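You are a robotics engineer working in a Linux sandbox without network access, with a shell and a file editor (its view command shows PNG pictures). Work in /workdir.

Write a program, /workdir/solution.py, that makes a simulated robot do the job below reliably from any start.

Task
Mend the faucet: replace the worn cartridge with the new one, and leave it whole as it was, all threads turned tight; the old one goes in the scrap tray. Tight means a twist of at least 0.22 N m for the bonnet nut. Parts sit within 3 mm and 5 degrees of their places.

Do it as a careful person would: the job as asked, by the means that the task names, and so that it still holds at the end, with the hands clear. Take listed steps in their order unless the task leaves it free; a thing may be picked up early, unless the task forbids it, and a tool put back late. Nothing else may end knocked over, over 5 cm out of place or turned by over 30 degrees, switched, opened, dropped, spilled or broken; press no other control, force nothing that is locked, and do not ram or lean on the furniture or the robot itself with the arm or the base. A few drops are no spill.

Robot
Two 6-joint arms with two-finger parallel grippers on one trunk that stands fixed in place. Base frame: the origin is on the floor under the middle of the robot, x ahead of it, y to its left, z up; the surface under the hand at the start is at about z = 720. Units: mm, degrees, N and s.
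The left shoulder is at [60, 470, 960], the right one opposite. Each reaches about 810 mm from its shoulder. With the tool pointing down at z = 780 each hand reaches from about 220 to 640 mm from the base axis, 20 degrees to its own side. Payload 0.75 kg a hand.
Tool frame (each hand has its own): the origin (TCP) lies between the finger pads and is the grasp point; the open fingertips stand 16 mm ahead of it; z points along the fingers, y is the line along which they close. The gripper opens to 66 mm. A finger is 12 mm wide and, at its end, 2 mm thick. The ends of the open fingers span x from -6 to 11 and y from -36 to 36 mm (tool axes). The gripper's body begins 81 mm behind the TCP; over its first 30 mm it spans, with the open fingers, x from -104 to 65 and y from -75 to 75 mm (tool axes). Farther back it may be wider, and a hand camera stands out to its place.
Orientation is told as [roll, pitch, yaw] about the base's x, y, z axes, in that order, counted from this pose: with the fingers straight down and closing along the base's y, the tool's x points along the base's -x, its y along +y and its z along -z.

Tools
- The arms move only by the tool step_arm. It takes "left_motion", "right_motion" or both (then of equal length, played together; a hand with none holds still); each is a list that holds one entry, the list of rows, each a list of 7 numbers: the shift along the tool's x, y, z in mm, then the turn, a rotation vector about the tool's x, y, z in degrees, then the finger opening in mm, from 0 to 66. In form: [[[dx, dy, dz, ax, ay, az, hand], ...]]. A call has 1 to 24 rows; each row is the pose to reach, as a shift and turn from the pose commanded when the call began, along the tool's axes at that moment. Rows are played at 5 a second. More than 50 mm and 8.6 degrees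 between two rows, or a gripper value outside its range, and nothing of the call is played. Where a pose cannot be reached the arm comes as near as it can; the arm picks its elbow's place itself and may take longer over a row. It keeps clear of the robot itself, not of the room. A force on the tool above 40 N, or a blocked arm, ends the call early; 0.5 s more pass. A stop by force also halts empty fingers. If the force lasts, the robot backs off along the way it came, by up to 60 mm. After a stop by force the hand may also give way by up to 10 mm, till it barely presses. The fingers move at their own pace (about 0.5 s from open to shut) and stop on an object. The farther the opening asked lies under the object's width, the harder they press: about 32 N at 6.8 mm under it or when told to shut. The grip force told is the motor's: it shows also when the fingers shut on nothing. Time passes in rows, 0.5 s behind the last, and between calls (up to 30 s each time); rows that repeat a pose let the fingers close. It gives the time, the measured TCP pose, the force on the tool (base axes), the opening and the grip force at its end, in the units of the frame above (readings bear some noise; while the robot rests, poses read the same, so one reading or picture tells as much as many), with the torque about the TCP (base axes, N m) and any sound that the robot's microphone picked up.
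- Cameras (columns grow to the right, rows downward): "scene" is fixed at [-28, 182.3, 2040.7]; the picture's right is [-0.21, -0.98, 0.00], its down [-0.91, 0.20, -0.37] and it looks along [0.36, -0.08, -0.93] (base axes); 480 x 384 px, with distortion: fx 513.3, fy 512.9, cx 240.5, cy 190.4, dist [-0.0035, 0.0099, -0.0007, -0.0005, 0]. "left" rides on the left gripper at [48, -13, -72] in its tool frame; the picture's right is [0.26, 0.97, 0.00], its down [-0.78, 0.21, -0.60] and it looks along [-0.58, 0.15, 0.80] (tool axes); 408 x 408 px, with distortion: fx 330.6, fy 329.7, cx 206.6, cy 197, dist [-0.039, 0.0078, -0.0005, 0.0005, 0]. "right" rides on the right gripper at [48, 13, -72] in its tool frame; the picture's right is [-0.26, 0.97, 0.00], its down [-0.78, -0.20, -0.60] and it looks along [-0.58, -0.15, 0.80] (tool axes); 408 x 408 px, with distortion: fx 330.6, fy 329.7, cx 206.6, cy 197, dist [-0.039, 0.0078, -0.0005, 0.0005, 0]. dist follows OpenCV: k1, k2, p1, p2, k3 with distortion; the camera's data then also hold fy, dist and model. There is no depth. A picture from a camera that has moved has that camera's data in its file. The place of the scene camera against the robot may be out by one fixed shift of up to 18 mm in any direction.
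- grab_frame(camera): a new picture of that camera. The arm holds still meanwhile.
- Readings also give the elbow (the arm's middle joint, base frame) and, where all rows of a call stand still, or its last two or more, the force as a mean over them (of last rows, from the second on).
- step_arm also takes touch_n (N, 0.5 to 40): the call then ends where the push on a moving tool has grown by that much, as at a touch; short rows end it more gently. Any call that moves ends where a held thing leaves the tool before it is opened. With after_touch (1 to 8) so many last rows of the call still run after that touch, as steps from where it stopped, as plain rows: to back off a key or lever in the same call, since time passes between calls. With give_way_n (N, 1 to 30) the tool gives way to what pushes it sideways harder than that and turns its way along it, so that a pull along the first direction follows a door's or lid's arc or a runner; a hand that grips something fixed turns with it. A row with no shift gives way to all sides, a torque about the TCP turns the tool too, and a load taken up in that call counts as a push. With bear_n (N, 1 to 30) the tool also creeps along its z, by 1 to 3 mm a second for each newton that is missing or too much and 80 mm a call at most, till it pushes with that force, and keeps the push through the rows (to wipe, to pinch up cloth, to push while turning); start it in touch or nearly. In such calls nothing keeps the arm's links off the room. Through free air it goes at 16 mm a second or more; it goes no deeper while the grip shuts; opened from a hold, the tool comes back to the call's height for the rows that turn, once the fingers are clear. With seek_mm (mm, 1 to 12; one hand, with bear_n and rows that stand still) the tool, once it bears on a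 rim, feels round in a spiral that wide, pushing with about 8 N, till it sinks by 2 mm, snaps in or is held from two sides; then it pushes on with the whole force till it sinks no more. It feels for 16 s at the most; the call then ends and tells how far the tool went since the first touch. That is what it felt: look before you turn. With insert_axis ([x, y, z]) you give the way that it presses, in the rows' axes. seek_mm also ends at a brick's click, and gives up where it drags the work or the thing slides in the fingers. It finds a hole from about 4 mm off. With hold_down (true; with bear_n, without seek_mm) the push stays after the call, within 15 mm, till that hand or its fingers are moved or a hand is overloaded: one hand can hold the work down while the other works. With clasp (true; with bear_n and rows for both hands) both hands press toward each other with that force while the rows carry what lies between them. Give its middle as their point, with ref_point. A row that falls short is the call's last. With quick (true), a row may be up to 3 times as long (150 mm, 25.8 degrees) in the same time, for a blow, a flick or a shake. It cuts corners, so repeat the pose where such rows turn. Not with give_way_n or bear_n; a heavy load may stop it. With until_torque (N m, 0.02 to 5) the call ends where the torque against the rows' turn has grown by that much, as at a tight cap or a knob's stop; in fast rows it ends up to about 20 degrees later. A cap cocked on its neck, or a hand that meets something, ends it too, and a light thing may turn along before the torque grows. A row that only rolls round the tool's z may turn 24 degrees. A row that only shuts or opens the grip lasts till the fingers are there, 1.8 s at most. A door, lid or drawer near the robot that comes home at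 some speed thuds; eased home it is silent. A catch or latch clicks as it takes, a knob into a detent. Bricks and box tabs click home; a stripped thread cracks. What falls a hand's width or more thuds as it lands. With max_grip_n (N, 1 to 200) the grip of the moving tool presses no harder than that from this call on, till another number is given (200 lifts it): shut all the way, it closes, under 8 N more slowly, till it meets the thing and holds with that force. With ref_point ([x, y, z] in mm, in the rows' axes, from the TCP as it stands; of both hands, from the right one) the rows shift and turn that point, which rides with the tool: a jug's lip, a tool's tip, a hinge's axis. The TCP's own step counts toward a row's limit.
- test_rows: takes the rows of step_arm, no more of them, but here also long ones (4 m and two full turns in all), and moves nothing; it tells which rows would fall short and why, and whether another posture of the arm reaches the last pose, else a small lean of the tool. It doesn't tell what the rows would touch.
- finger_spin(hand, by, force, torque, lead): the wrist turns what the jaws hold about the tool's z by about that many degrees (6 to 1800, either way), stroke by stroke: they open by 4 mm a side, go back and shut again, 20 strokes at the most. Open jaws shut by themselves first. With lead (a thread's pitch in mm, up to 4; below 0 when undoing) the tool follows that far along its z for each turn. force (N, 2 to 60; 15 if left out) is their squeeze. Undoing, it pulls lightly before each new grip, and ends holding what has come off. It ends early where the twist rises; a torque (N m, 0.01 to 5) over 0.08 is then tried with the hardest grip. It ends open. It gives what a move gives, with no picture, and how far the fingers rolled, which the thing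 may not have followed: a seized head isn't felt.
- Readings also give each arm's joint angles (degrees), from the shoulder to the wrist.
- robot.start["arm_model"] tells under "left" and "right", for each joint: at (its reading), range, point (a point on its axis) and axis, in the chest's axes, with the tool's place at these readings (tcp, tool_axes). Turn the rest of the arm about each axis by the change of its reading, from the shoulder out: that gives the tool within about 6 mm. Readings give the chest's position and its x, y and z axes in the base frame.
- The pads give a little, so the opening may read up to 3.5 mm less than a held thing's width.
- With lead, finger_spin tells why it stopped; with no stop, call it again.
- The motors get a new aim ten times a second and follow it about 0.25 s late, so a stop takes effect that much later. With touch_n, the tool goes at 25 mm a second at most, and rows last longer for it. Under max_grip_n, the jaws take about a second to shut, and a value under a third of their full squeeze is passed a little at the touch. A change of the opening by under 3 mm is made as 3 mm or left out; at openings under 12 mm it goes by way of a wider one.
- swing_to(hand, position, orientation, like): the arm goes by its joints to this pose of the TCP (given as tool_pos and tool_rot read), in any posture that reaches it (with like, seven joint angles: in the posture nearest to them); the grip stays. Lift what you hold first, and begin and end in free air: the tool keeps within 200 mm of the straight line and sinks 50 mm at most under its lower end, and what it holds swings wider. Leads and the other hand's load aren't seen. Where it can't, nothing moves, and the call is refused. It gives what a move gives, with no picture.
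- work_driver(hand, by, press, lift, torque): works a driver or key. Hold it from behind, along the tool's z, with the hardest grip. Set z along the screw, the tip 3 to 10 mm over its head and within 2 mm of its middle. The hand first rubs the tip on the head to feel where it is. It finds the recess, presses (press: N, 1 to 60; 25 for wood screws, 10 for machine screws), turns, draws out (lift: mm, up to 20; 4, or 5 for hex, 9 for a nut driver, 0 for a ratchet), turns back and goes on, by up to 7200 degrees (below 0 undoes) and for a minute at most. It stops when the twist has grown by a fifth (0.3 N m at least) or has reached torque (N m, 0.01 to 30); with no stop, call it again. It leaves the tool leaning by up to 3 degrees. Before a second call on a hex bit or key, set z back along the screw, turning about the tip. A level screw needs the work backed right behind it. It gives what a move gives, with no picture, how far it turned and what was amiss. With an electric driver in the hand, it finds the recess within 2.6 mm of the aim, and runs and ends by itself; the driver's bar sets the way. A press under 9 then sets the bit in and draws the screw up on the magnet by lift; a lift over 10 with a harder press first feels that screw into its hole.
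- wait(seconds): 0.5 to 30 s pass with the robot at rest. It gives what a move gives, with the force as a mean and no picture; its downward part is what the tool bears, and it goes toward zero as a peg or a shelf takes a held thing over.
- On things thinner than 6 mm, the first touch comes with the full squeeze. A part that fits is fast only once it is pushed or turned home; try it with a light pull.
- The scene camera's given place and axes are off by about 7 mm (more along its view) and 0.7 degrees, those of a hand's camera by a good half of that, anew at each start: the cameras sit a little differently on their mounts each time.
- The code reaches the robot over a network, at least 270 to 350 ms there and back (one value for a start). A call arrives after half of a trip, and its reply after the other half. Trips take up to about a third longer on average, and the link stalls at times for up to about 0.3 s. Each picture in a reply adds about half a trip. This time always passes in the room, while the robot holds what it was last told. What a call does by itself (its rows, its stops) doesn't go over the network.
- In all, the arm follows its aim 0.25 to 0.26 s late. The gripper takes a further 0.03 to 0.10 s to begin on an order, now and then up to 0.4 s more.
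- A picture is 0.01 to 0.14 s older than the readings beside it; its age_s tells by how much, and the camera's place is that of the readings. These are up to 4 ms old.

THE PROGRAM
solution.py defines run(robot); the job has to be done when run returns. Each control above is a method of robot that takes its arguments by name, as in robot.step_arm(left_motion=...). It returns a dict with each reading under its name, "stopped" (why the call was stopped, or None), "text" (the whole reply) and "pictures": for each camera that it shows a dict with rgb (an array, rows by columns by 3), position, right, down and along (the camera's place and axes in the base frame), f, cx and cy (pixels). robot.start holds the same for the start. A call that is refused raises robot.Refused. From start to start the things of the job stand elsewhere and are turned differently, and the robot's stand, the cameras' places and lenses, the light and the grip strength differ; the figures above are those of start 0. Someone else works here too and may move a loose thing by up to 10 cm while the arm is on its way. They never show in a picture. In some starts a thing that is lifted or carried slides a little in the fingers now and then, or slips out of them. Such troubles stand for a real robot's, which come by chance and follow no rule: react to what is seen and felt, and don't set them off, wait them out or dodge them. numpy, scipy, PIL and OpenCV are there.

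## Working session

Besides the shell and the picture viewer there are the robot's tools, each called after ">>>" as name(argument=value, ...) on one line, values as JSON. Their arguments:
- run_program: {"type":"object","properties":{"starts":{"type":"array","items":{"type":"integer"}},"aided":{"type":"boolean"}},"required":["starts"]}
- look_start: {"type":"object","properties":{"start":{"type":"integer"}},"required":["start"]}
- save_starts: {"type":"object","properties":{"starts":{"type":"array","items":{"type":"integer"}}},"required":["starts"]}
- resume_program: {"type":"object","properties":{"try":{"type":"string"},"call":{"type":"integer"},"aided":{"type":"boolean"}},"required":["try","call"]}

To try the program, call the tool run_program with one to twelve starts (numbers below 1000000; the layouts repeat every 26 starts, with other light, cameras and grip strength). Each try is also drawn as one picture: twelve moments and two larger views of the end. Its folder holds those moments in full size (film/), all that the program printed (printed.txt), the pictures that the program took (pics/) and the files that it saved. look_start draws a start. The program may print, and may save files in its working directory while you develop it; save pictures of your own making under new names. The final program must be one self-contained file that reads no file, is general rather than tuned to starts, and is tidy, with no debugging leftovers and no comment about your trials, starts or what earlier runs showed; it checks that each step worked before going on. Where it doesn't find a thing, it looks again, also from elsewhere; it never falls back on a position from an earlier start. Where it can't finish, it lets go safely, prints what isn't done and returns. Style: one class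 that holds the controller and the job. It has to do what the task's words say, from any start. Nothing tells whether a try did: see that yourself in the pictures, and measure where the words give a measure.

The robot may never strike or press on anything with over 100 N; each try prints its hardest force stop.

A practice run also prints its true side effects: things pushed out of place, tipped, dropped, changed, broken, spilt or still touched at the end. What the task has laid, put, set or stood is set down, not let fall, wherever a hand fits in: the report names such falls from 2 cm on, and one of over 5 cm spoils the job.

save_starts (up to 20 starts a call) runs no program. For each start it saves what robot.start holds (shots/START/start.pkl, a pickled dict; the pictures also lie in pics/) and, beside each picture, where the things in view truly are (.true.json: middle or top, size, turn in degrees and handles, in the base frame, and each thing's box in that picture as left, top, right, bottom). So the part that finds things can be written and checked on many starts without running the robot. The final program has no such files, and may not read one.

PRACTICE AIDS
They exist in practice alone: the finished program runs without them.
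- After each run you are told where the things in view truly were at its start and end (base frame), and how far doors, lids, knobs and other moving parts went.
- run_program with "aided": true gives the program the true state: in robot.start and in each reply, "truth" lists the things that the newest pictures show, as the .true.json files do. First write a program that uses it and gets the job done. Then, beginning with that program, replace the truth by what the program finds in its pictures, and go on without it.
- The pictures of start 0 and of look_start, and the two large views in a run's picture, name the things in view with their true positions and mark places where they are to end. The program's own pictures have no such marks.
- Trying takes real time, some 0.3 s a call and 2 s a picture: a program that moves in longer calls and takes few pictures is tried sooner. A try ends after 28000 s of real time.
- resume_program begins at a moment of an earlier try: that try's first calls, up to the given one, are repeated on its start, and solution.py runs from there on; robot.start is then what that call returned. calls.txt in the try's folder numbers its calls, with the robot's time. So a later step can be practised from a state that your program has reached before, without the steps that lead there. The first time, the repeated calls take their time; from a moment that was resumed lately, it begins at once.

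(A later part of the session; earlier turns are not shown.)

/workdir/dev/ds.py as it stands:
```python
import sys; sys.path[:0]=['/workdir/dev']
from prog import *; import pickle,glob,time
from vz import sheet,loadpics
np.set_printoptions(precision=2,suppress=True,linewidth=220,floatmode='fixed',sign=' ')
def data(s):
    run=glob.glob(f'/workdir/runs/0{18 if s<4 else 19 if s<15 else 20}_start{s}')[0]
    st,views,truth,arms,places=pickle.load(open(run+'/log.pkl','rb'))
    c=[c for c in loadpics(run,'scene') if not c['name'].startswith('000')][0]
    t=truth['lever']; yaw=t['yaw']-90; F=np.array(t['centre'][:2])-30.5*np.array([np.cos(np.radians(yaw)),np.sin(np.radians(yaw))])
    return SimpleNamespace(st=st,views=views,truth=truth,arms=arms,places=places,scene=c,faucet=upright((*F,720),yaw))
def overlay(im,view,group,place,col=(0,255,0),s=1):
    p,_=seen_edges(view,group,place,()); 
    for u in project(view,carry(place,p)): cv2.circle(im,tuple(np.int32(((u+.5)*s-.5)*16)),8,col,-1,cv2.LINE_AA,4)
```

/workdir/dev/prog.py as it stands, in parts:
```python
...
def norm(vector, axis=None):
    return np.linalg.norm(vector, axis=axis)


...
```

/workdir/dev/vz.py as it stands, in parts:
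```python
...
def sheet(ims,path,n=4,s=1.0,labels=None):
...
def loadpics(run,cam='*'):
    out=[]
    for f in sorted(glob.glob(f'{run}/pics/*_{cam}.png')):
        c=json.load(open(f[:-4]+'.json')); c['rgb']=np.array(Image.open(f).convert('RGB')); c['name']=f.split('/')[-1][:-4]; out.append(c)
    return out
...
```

View /workdir/runs/031_start2/film.png

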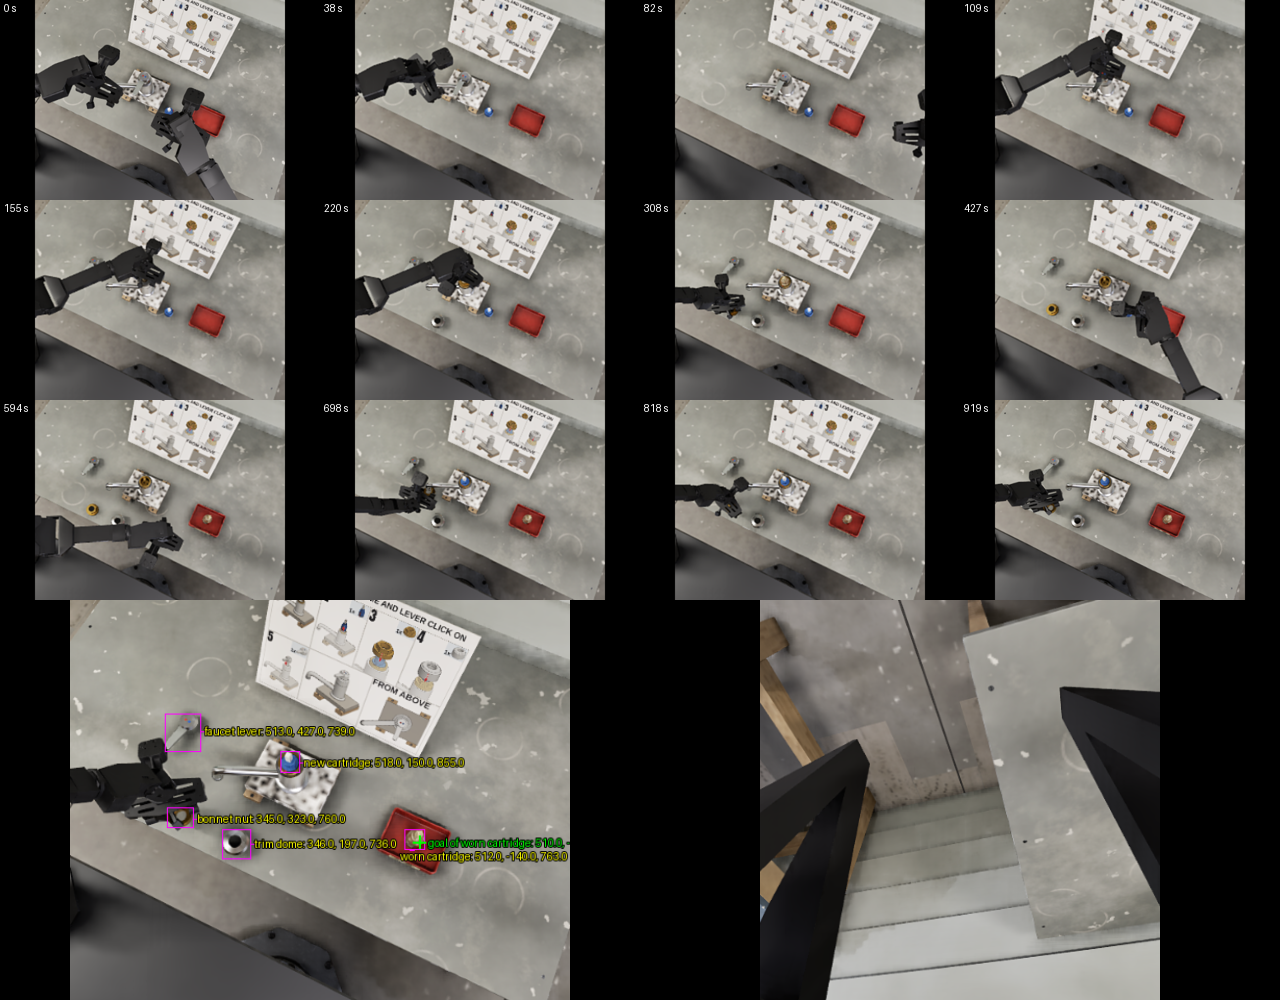

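```bash
cd /workdir; python - <<'E'
import pickle,numpy as np
np.set_printoptions(precision=1,suppress=True,linewidth=220,floatmode='fixed',sign=' ')
L=pickle.load(open('/workdir/runs/031_start2/log.pkl','rb'))
for n,k,kw,o in L:
    if 326<=n<=361 and k!='grab_frame':
        m=kw.get('left_motion')
        print(n,'%.1f'%o['t'],k[:5],len(m[0]) if m else '',np.array(o['left_tool_pos']),np.array(o['left_tool_rot']),np.array(o['left_joint angles'])[[0,1,3,4,5,6]],np.array(o['left_ft_force']),o['left_width'],[l[:80] for l in o['text'].split('\n') if 'heard' in l or 'stopped' in l])
E
cat > dev/vw.py <<'E'
# sheet of the hand views between two call numbers: vw.py run start a b
from ds import *
run=glob.glob('/workdir/runs/%03d_start%s'%(int(sys.argv[1]),sys.argv[2]))[0]; a,b=map(int,sys.argv[3:5])
def views(run):
    V=pickle.load(open(run+'/views.pkl','rb')); P=[c for c in loadpics(run) if not c['name'].endswith('scene')]
    for v in V:
        c=min(P,key=lambda c:norm(np.array(c['position'])-v['pic']['position'])+abs(c.get('age_s',0)-v['pic'].get('age_s',0))); v['rgb']=c['rgb']
    return V
V=[v for v in views(run) if a<=v['n']<=b]
sheet([v['rgb'] for v in V],'/workdir/dev/s.png',4,0.8 if len(V)>4 else 1,['%d %s'%(v['n'],v['caller'][0]) for v in V])
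E
python dev/vw.py 31 2 326 372
```

```text
326 667.7 step_ 18 [ 346.1  322.1  891.4] [  1.1  -0.7 -20.4] [ 28.0   2.2 121.5  -1.4  55.9   8.4] [-1.1 -0.4 -1.2] 66.0 []
327 669.9 step_ 7 [ 346.2  321.2  793.1] [  0.8  -0.6 -20.6] [ 28.0  16.0 126.9  -1.4  36.7   8.4] [ 3.1 -0.7 -0.4] 66.0 []
329 675.9 step_ 7 [ 347.6  321.4  892.1] [  1.1  -0.9 -20.3] [ 28.0   2.2 121.3  -1.4  55.8   8.5] [-0.1  0.0 -0.9] 66.0 []
330 680.2 step_ 17 [ 431.8  284.3  890.7] [  0.7 -36.4  -1.4] [ 36.1   6.0 125.9 -51.3  26.4  77.4] [ 1.3 -1.3 -1.9] 66.0 []
331 682.7 step_ 13 [ 436.5  283.4  826.8] [  0.8 -37.6  -0.4] [ 36.6  16.8 127.9 -80.4  22.2 109.9] [ 2.8 -1.3 -5.5] 66.0 ['stopped in row 8 (left hand): the force on the tool passed its limit at 40 N (th']
332 683.8 swing  [ 436.2  283.6  826.7] [  0.9 -37.5  -0.3] [ 36.6  16.8 127.9 -79.8  22.2 109.4] [-0.2  0.4 -1.5] 66.0 []
333 686.9 step_ 10 [ 429.5  283.2  789.1] [  0.0 -36.0  -1.1] [ 36.2  22.4 129.1 -96.2  19.9 126.2] [-1.4  0.7 -0.7] 66.0 []
335 689.8 step_ 7 [ 430.8  281.5  761.7] [  0.1 -35.9  -1.1] [  36.3   27.8  128.1 -107.3   20.8  138.2] [-0.3 -0.4 -0.9] 66.0 []
336 691.9 step_ 6 [ 429.2  284.3  738.9] [  0.5 -35.4  -1.1] [  36.1   32.0  127.7 -114.7   21.9  146.2] [-2.9  2.9  0.1] 66.0 []
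337 693.7 step_ 4 [ 429.4  282.9  739.1] [  0.1 -35.4  -1.2] [  36.1   32.0  127.6 -115.4   21.7  146.8] [-1.7  1.5 -0.5] 66.0 []
338 695.1 step_ 2 [ 430.0  281.8  739.7] [ -0.3 -35.6  -1.0] [  36.1   32.0  127.6 -116.4   21.7  147.8] [-1.9  0.4 -0.4] 49.9 []
339 697.6 step_ 7 [ 431.1  281.4  767.8] [ -0.5 -35.8  -0.8] [  36.0   26.6  128.4 -105.8   20.1  136.5] [ 2.6 -0.5 -2.7] 49.9 []
341 700.6 step_ 7 [ 428.4  283.7  784.5] [  0.0 -35.0  -1.0] [ 36.0  23.0 128.8 -94.8  19.3 124.9] [ 2.7 -1.6 -5.4] 49.9 []
342 704.0 step_ 7 [ 423.2  281.6  802.5] [  0.6 -34.1  -2.1] [ 36.5  19.3 129.1 -81.8  19.1 110.9] [-0.6 -2.7 -5.9] 49.8 []
343 707.5 step_ 7 [ 418.6  282.3  819.3] [  1.2 -33.0  -2.6] [ 36.8  15.9 128.9 -68.8  20.3  97.4] [-0.5 -2.4 -6.2] 49.7 []
344 711.1 step_ 7 [ 419.3  282.3  843.7] [  1.3 -33.1  -2.5] [ 36.9  11.9 128.2 -58.2  22.6  86.1] [-0.3  0.0 -1.9] 49.7 []
345 714.5 step_ 7 [ 420.1  283.0  869.3] [  1.4 -33.4  -2.2] [ 36.9   8.1 127.0 -49.9  25.8  77.1] [ 2.4 -2.6 -0.5] 49.7 []
346 716.6 step_ 5 [ 420.8  282.4  892.7] [  1.5 -33.4  -2.2] [ 36.9   4.9 125.5 -43.4  29.0  69.8] [ 5.1 -5.1 -0.2] 49.7 []
347 720.4 step_ 15 [ 381.2  341.8  864.6] [  8.7 -12.4 -28.7] [ 26.5   3.3 128.3 -13.9  36.6   9.0] [ 1.5  0.6 -2.4] 49.7 []
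348 724.3 step_ 15 [ 342.7  349.4  859.9] [ -5.2 -10.6 -57.0] [ 16.1   1.6 130.9  15.6  44.0 -52.3] [-2.0  0.9 -1.9] 49.7 []
349 728.5 step_ 15 [ 340.4  330.0  887.7] [  0.6 -34.3 -88.9] [   5.7    0.1  133.5   45.7   51.2 -114.1] [ 0.5  0.5 -2.3] 49.7 []
350 731.0 step_ 8 [ 338.9  328.9  786.8] [  0.2 -34.4 -89.2] [   5.9   19.0  136.6   63.5   38.7 -139.3] [-3.1 -1.3 -1.1] 49.7 []
351 733.6 step_ 8 [ 344.5  326.2  751.6] [  1.0 -35.6 -89.0] [   5.7   27.1  135.3   74.0   36.8 -151.5] [-1.3 -0.5 11.9] 49.9 []
352 734.9 step_ 2 [ 344.0  326.7  751.1] [  0.7 -35.4 -88.7] [   5.7   27.1  135.3   73.7   36.6 -151.0] [ 2.4 -0.7 12.0] 49.8 []
353 736.2 step_ 2 [ 343.9  327.0  750.8] [  0.9 -35.2 -89.1] [   5.7   27.1  135.3   73.5   36.5 -151.1] [ 3.3 -1.3 14.0] 49.8 []
354 737.5 step_ 2 [ 343.7  327.2  750.4] [  1.1 -35.1 -89.4] [   5.7   27.2  135.3   73.6   36.4 -151.5] [ 3.9 -1.4 17.4] 49.7 []
355 738.8 step_ 2 [ 343.3  327.5  750.1] [  1.1 -35.1 -89.5] [   5.7   27.2  135.4   73.6   36.3 -151.6] [ 3.9 -1.3 18.6] 49.7 []
356 739.9 step_ 1 [ 343.4  327.4  750.2] [  1.1 -35.1 -89.4] [   5.8   27.2  135.4   73.7   36.3 -151.6] [-1.3  0.4  1.4] 49.7 []
357 741.5 step_ 2 [ 343.5  327.4  750.2] [  1.2 -35.1 -89.4] [   5.8   27.2  135.4   73.7   36.3 -151.6] [ 0.0  1.3 -1.3] 65.7 []
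358 744.2 step_ 9 [ 344.8  327.6  798.6] [  1.4 -34.9 -89.7] [   5.8   16.9  136.0   62.2   39.7 -137.3] [ 1.4 -1.2 -2.1] 65.7 []
359 748.6 step_ 17 [ 329.3  322.3  793.9] [-20.8 -13.4 -45.1] [ 13.1  16.1 132.5  40.9  39.3 -68.4] [-0.4  1.4 -1.1] 65.7 []
360 752.9 step_ 17 [ 330.1  323.3  794.6] [-11.6   5.0  -5.7] [ 20.5  15.2 129.3  20.1  39.1  -0.7] [ 0.8  0.3 -2.2] 65.7 []
361 757.2 step_ 17 [ 349.7  321.1  804.7] [-0.3 -0.9 39.2] [ 27.7  14.4 126.1  -1.1  38.9  67.7] [ 4.9 -2.1 -2.4] 65.7 []
```

View /workdir/dev/s.png

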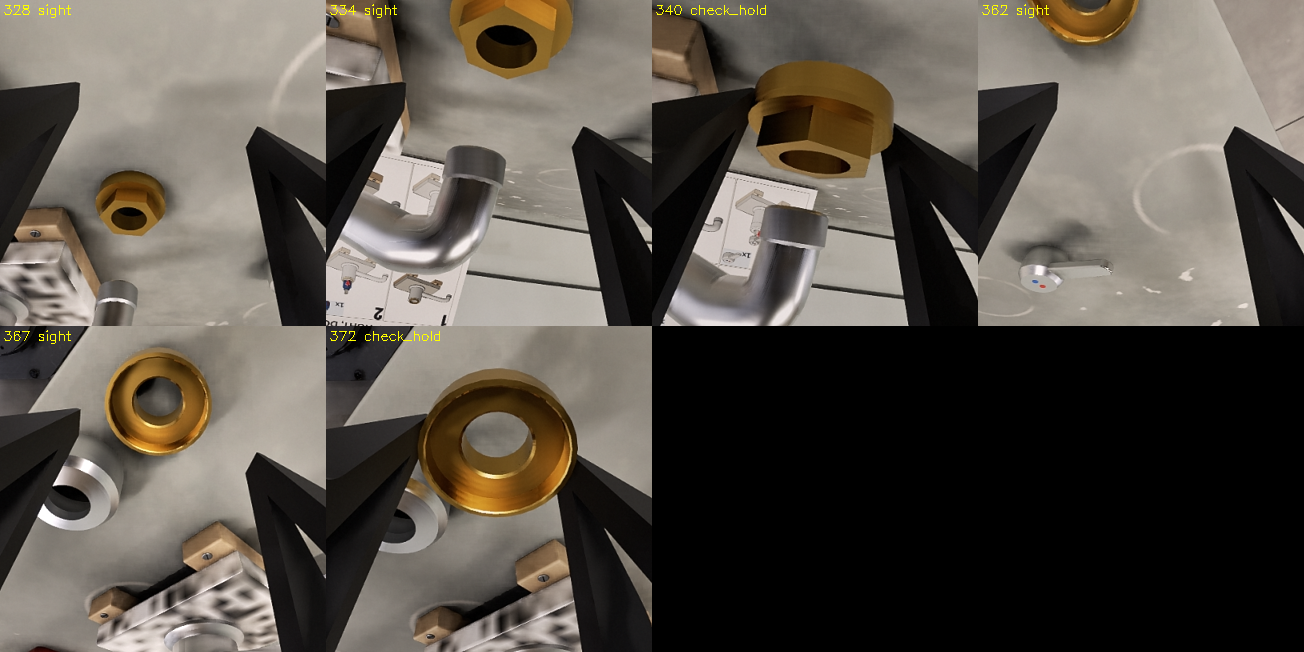

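```bash
cd /workdir; grep -H "gauge  new\|bear l most 24\|bear r most 24\|>>" runs/031_*/printed.txt | cut -c6-200; python - <<'E'
import pickle,glob
for r in sorted(glob.glob('/workdir/runs/031_*')):
    L=pickle.load(open(r+'/log.pkl','rb')); out=[]
    for n,k,kw,o in L:
        for t in o.get('truth',[]):
            if 'centre' in t and 'cartridge' in t['name'] and 850<t['centre'][2]<860:
                e=(t['name'][0],round(t['centre'][2],1))
                if not out or out[-1][1]!=e: out.append((n,e))
    print(r,out)
E
```

```text
031_start0/printed.txt:   >> 38 step_arm None ['heard: pop']
031_start0/printed.txt:   >> 73 step_arm None ['heard: pop']
031_start0/printed.txt: 296-319 t656 bear l most 24 used 14.9 True left -1.0 off [ 0.11 -0.25 -1.76 -0.00  0.01  0.05]
031_start0/printed.txt: 322-322 t662 gauge  new -0.1 | est-true [ 6.45  1.64 -1.20] yaw -135/-135 tilt 0/0
031_start0/printed.txt:   >> 390 step_arm stopped in row 16 (left hand): the torque grew by the amount asked; the commanded pose is now the measured one ['stopped in row 16 (left hand): the torqu
031_start0/printed.txt:   >> 426 step_arm None ['heard: snap']
031_start0/printed.txt: 420-427 t921 bear l most 24 used 8.1 True left 6.1 off [-0.13 -0.13  5.70 -0.14 -0.09 -0.00]
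031_start0/printed.txt:   >> 455 step_arm None ['heard: snap']
031_start0/printed.txt: 450-456 t974 bear l most 24 used 3.3 True left 7.9 off [-0.24 -0.08  7.88 -0.06 -0.05 -0.12]
031_start1/printed.txt:   >> 38 step_arm None ['heard: pop']
031_start1/printed.txt:   >> 71 step_arm None ['heard: pop']
031_start1/printed.txt: 292-318 t638 bear l most 24 used 24.0 False left 3.6 off [ 0.28 -0.42  5.49 -0.67 -0.19 -0.03]
031_start1/printed.txt: 321-321 t642 gauge  new 4.1 | est-true [-0.23 -2.96  0.86] yaw -135/-135 tilt 0/1
031_start1/printed.txt: 355-355 t694 gauge  new 2.4 | est-true [-0.23 -1.96 -1.20] yaw -135/-135 tilt 0/2
031_start2/printed.txt:   >> 37 step_arm None ['heard: pop']
031_start2/printed.txt:   >> 68 step_arm None ['heard: pop']
031_start2/printed.txt:   >> 318 step_arm stopped in row 2 (left hand): the force on the tool passed its limit at 41 N (the readings are from after the stop); the commanded pose is now the measur
031_start2/printed.txt: 301-321 t657 bear l most 24 used 12.7 True left 2.8 off [-0.94  0.58  3.42 -0.32 -0.06  0.08]
031_start2/printed.txt: 325-325 t662 gauge  new 1.3 | est-true [-3.10 -4.50 -2.20] yaw -180/-180 tilt 0/1
031_start2/printed.txt:   >> 331 step_arm stopped in row 8 (left hand): the force on the tool passed its limit at 40 N (the readings are from after the stop); the commanded pose is now the measur
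031_start3/printed.txt:   >> 38 step_arm None ['heard: pop']
031_start3/printed.txt:   >> 73 step_arm None ['heard: pop']
031_start3/printed.txt:   >> 380 step_arm stopped in row 1 (left hand): the force on the tool passed its limit at 43 N (the readings are from after the stop); the commanded pose is now the measur
031_start3/printed.txt:   >> 381 step_arm stopped in row 3 (left hand): the force on the tool passed its limit at 43 N (the readings are from after the stop); the commanded pose is now the measur
031_start3/printed.txt: 363-383 t757 bear l most 24 used 14.0 True left 4.8 off [-0.06  0.71  5.49 -0.32 -0.08 -0.14]
031_start3/printed.txt: 387-387 t762 gauge  new -0.1 | est-true [-3.44 -1.05 -1.20] yaw -135/-135 tilt 0/0
031_start3/printed.txt:   >> 451 step_arm stopped in row 24 (left hand): the torque grew by the amount asked; the commanded pose is now the measured one ['stopped in row 24 (left hand): the torqu
031_start3/printed.txt:   >> 489 step_arm None ['heard: snap']
031_start3/printed.txt: 485-490 t971 bear l most 24 used 3.3 True left 7.7 off [ 0.03 -0.32  7.75 -0.23 -0.14 -0.24]
031_start3/printed.txt:   >> 518 step_arm None ['heard: snap']
031_start3/printed.txt: 512-519 t1021 bear l most 24 used 5.5 True left 7.3 off [ 0.03 -0.14  7.43 -0.20 -0.30  0.14]
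031_start6/printed.txt:   >> 37 step_arm None ['heard: pop']
031_start6/printed.txt:   >> 75 step_arm None ['heard: pop']
031_start6/printed.txt:   >> 322 step_arm stopped in row 2 (left hand): the force on the tool passed its limit at 40 N (the readings are from after the stop); the commanded pose is now the measur
031_start6/printed.txt: 307-325 t655 bear l most 24 used 12.7 True left 2.4 off [-0.07  0.34  3.28 -0.24 -0.33  0.04]
031_start6/printed.txt: 329-329 t660 gauge  new -0.2 | est-true [-9.01  0.92 -1.20] yaw -135/-136 tilt 0/0
031_start6/printed.txt:   >> 423 step_arm stopped in row 22 (left hand): the torque grew by the amount asked; the commanded pose is now the measured one ['stopped in row 22 (left hand): the torqu
031_start6/printed.txt:   >> 459 step_arm None ['heard: snap']
031_start6/printed.txt: 452-460 t949 bear l most 24 used 5.5 True left 5.2 off [-0.38 -0.48  5.86 -0.22 -0.19 -0.13]
031_start6/printed.txt:   >> 495 step_arm None ['heard: snap']
031_start6/printed.txt: 488-496 t1012 bear l most 24 used 5.5 True left 7.4 off [-0.01 -0.22  7.80 -0.32 -0.40 -0.15]
031_start7/printed.txt:   >> 39 step_arm None ['heard: pop']
031_start7/printed.txt:   >> 70 step_arm None ['heard: pop']
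031_start7/printed.txt:   >> 292 step_arm stopped in row 2 (left hand): the force on the tool passed its limit at 45 N (the readings are from after the stop); the commanded pose is now the measur
031_start7/printed.txt: 277-296 t622 bear l most 24 used 12.7 True left 4.7 off [ 0.10  0.14  5.24 -0.24 -0.10 -0.05]
031_start7/printed.txt: 300-300 t627 gauge  new 0.4 | est-true [-3.30 -2.44 -1.20] yaw -180/-180 tilt 0/0
031_start7/printed.txt:   >> 363 step_arm stopped in row 20 (left hand): the torque grew by the amount asked; the commanded pose is now the measured one ['stopped in row 20 (left hand): the torqu
031_start7/printed.txt:   >> 403 step_arm None ['heard: snap']
031_start7/printed.txt: 398-404 t850 bear l most 24 used 5.5 True left 7.5 off [ 0.24  0.40  7.65 -0.23 -0.14  0.27]
031_start7/printed.txt:   >> 436 step_arm None ['heard: snap']
031_start7/printed.txt: 429-437 t906 bear l most 24 used 8.1 True left 5.9 off [ 0.19  0.31  6.25 -0.30 -0.29  0.12]
/workdir/runs/031_start0 [(68, ('w', 853.0)), (139, ('w', 854.0)), (171, ('w', 855.0)), (172, ('w', 858.0)), (222, ('w', 859.0)), (309, ('n', 859.0)), (310, ('n', 857.0)), (311, ('n', 855.0)), (312, ('n', 854.0)), (390, ('n', 853.0)), (419, ('n', 854.0)), (420, ('n', 853.0))]
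/workdir/runs/031_start1 [(66, ('w', 853.0)), (132, ('w', 854.0)), (163, ('w', 856.0)), (164, ('w', 858.0)), (306, ('n', 855.0)), (307, ('n', 854.0)), (318, ('n', 855.0)), (319, ('n', 856.0)), (346, ('n', 855.0)), (347, ('n', 854.0))]
/workdir/runs/031_start2 [(62, ('w', 853.0)), (118, ('w', 854.0)), (155, ('w', 856.0)), (200, ('w', 858.0)), (201, ('w', 857.0)), (205, ('w', 859.0)), (215, ('w', 858.0)), (266, ('n', 857.0)), (267, ('n', 859.0)), (314, ('n', 854.0)), (322, ('n', 855.0))]
/workdir/runs/031_start3 [(67, ('w', 853.0)), (131, ('w', 854.0)), (159, ('w', 855.0)), (160, ('w', 858.0)), (206, ('w', 856.0)), (207, ('w', 853.0)), (208, ('w', 852.0)), (212, ('w', 855.0)), (245, ('w', 858.0)), (246, ('w', 859.0)), (250, ('w', 856.0)), (261, ('w', 854.0)), (284, ('w', 858.0)), (295, ('w', 856.0)), (373, ('n', 859.0)), (374, ('n', 855.0)), (375, ('n', 854.0)), (451, ('n', 853.0))]
/workdir/runs/031_start6 [(68, ('w', 853.0)), (171, ('w', 854.0)), (174, ('w', 855.0)), (175, ('w', 857.0)), (255, ('n', 857.0)), (315, ('n', 856.0)), (316, ('n', 854.0)), (423, ('n', 853.0))]
/workdir/runs/031_start7 [(46, ('w', 853.0)), (150, ('w', 854.0)), (152, ('w', 855.0)), (228, ('n', 859.0)), (229, ('n', 858.0)), (230, ('n', 859.0)), (231, ('n', 858.0)), (287, ('n', 855.0)), (288, ('n', 854.0)), (363, ('n', 853.0))]
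```

```bash
cd /workdir; sed -n "/worn', 'tray')$/,/new', 'faucet')$/p" runs/031_start3/printed.txt | cut -c1-200
```

```text
=== state 150 ('worn', 'tray')
 150-150 t314 plan  ('worn', 'tray') left tool [ 399.61  118.92  883.50] tilt 0 -> [275.96  -4.92   0.00]
 153-153 t321 gauge  worn -0.3 | est-true [-3.42 -1.10 -1.20] yaw -135/-135 tilt 0/0
 155-156 t328 grip l w 9.0 hold [   0.35    0.00  -70.55    0.02    0.27 -179.95]
 156-173 t349 draw l 37 True
 174-175 t351 check_hold l w 9.0 hold [   0.11   -0.76  -72.20   -1.09   -1.16 -179.57] | est-true [-3.16 -1.32 -1.64] yaw -134/-135 tilt 1/1
 180-181 t369 check_hold l w 9.0 hold [   0.32   -0.46  -71.68   -0.65   -0.80 -179.74] | est-true [-5.02 -1.15 -1.27] yaw -0/-1 tilt 0/1
 182-188 t379 bear l most 3 used 3.0 True left 18.8 off [ 0.41 -1.46 19.28 -0.30 -0.20 -0.08]
 190-191 t384 sight l worn True | est-true [-4.45 -1.52 -1.25] yaw 1/0 tilt 0/0
 191-191 t384 plan  ('worn', 'tray') right tool [277.84  -6.52 788.30] tilt 10 -> tray
 199-200 t411 sight r worn True | est-true [-3.59 -1.04 -1.36] yaw -1/0 tilt 0/0
 202-203 t418 grip r w 9.0 hold [-10.42   0.00 -68.61  15.48   0.33 179.27]
 204-205 t420 check_hold r w 9.0 hold [-11.92  -0.26 -68.03  16.01   0.66 178.75] | est-true [-3.26 -1.62 -0.82] yaw -1/0 tilt 0/0
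 209-210 t433 check_hold r w 9.0 hold [ -10.78    0.50  -71.62  -12.16    0.43 -179.51] | est-true [-3.30 -1.18 -0.42] yaw -140/-139 tilt 3/2
 210-211 t433 sight r tray False | est-true [ 16.00   7.00   0.00] yaw 150/61 tilt 0/0
 213-214 t438 sight r tray False | est-true [ 16.00   7.00   0.00] yaw 150/61 tilt 0/0
 216-217 t446 sight r tray False | est-true [ 16.00   7.00   0.00] yaw 150/61 tilt 0/0
 219-220 t456 sight r tray False | est-true [ 16.00   7.00   0.00] yaw 150/61 tilt 0/0
Trying again: the scrap tray is not to be seen
 225-232 t478 bear r most 3 used 3.0 True left 20.2 off [ 0.25  0.00 20.68  0.13 -0.21 -0.05]
 220-234 t483 free_hands  
 234-234 t483 plan  ('worn', 'tray') right tool [ 469.46 -200.09  789.52] tilt 10 -> tray
 235-236 t484 sight r worn True | est-true [-2.72 -1.24 -1.72] yaw -146/-146 tilt 0/0
 241-242 t496 grip r w 9.0 hold [-11.23   0.00 -68.78  16.10   0.66 179.22]
 243-244 t498 check_hold r w 9.0 hold [ -11.45   -0.33  -67.88  -16.31   -0.33 -179.02] | est-true [-2.44 -1.62  0.06] yaw -146/-146 tilt 0/0
 247-248 t506 check_hold r w 9.0 hold [ -11.30   -0.37  -67.97  -16.05   -0.54 -179.22] | est-true [-2.31 -1.14 -0.52] yaw -143/-143 tilt 0/0
 248-249 t506 sight r tray False | est-true [ 16.00   7.00   0.00] yaw 150/61 tilt 0/0
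 251-252 t512 sight r tray False | est-true [ 16.00   7.00   0.00] yaw 150/61 tilt 0/0
 254-255 t519 sight r tray False | est-true [ 16.00   7.00   0.00] yaw 150/61 tilt 0/0
 257-258 t530 sight r tray False | est-true [ 16.00   7.00   0.00] yaw 150/61 tilt 0/0
Trying again: the scrap tray is not to be seen
 263-269 t551 bear r most 3 used 3.0 True left 24.0 off [ 1.06  0.40 24.11  0.14 -0.25  0.05]
 258-271 t555 free_hands  
 271-271 t555 plan  ('worn', 'tray') right tool [ 470.26 -199.71  792.95] tilt 10 -> tray
 272-273 t557 sight r worn True | est-true [-2.11 -0.81 -1.46] yaw -147/-147 tilt 0/0
 275-276 t564 grip r w 9.0 hold [-10.33   0.00 -69.08  15.66   0.48 179.17]
 277-278 t566 check_hold r w 9.0 hold [ -10.59   -0.17  -68.54  -15.84   -0.04 -178.87] | est-true [-2.87 -1.47  0.22] yaw -147/-146 tilt 0/0
 281-282 t574 check_hold r w 9.0 hold [-10.42  -0.20 -68.60  15.45   0.20 179.28] | est-true [-2.90 -1.59 -0.37] yaw -141/-140 tilt 0/0
 282-283 t574 sight r tray False | est-true [ 16.00   7.00   0.00] yaw 150/61 tilt 0/0
 285-286 t580 sight r tray False | est-true [ 16.00   7.00   0.00] yaw 150/61 tilt 0/0
 288-289 t587 sight r tray False | est-true [ 16.00   7.00   0.00] yaw 150/61 tilt 0/0
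 291-292 t597 sight r tray False | est-true [ 16.00   7.00   0.00] yaw 150/61 tilt 0/0
Trying again: the scrap tray is not to be seen
 297-303 t618 bear r most 3 used 3.0 True left 22.2 off [ 1.00  0.26 22.33  0.16 -0.33  0.06]
 292-305 t623 free_hands  
 305-305 t623 plan  ('worn', 'tray') right tool [ 470.20 -199.85  791.18] tilt 10 -> tray
 306-307 t624 sight r worn True | est-true [-2.33 -0.74 -1.53] yaw -146/-146 tilt 0/0
 309-310 t631 grip r w 9.0 hold [-10.04   0.00 -67.93  15.82   0.02 178.96]
 311-312 t633 check_hold r w 9.0 hold [ -8.53  -0.48 -66.00  12.26   1.08 179.21] | est-true [-3.19 -1.70  1.38] yaw -146/-146 tilt 2/0
 315-316 t641 check_hold r w 9.0 hold [ -9.83  -0.22 -67.18  15.53   0.47 178.81] | est-true [-2.47 -0.91 -0.80] yaw -141/-141 tilt 2/2
 316-317 t641 sight r tray True | est-true [-0.29 -0.07  2.04] yaw 151/61 tilt 0/0
 318-319 t645 check_hold r w 9.0 hold [ -9.86  -0.21 -67.25  15.72   0.43 179.06] | est-true [-2.70 -0.74 -1.03] yaw -143/-142 tilt 0/0
 320-327 t656 bear r most 3 used 3.0 True left 17.0 off [ 0.63  0.32 16.91  0.26 -0.36 -0.06]
 329-330 t661 sight r worn True | est-true [-2.20 -0.76 -2.07] yaw -143/-143 tilt 0/0
=== state 330 ('new', 'faucet')
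```

```bash
cd /workdir; python dev/vw.py 31 3 210 250
```

```text
(no output)
```

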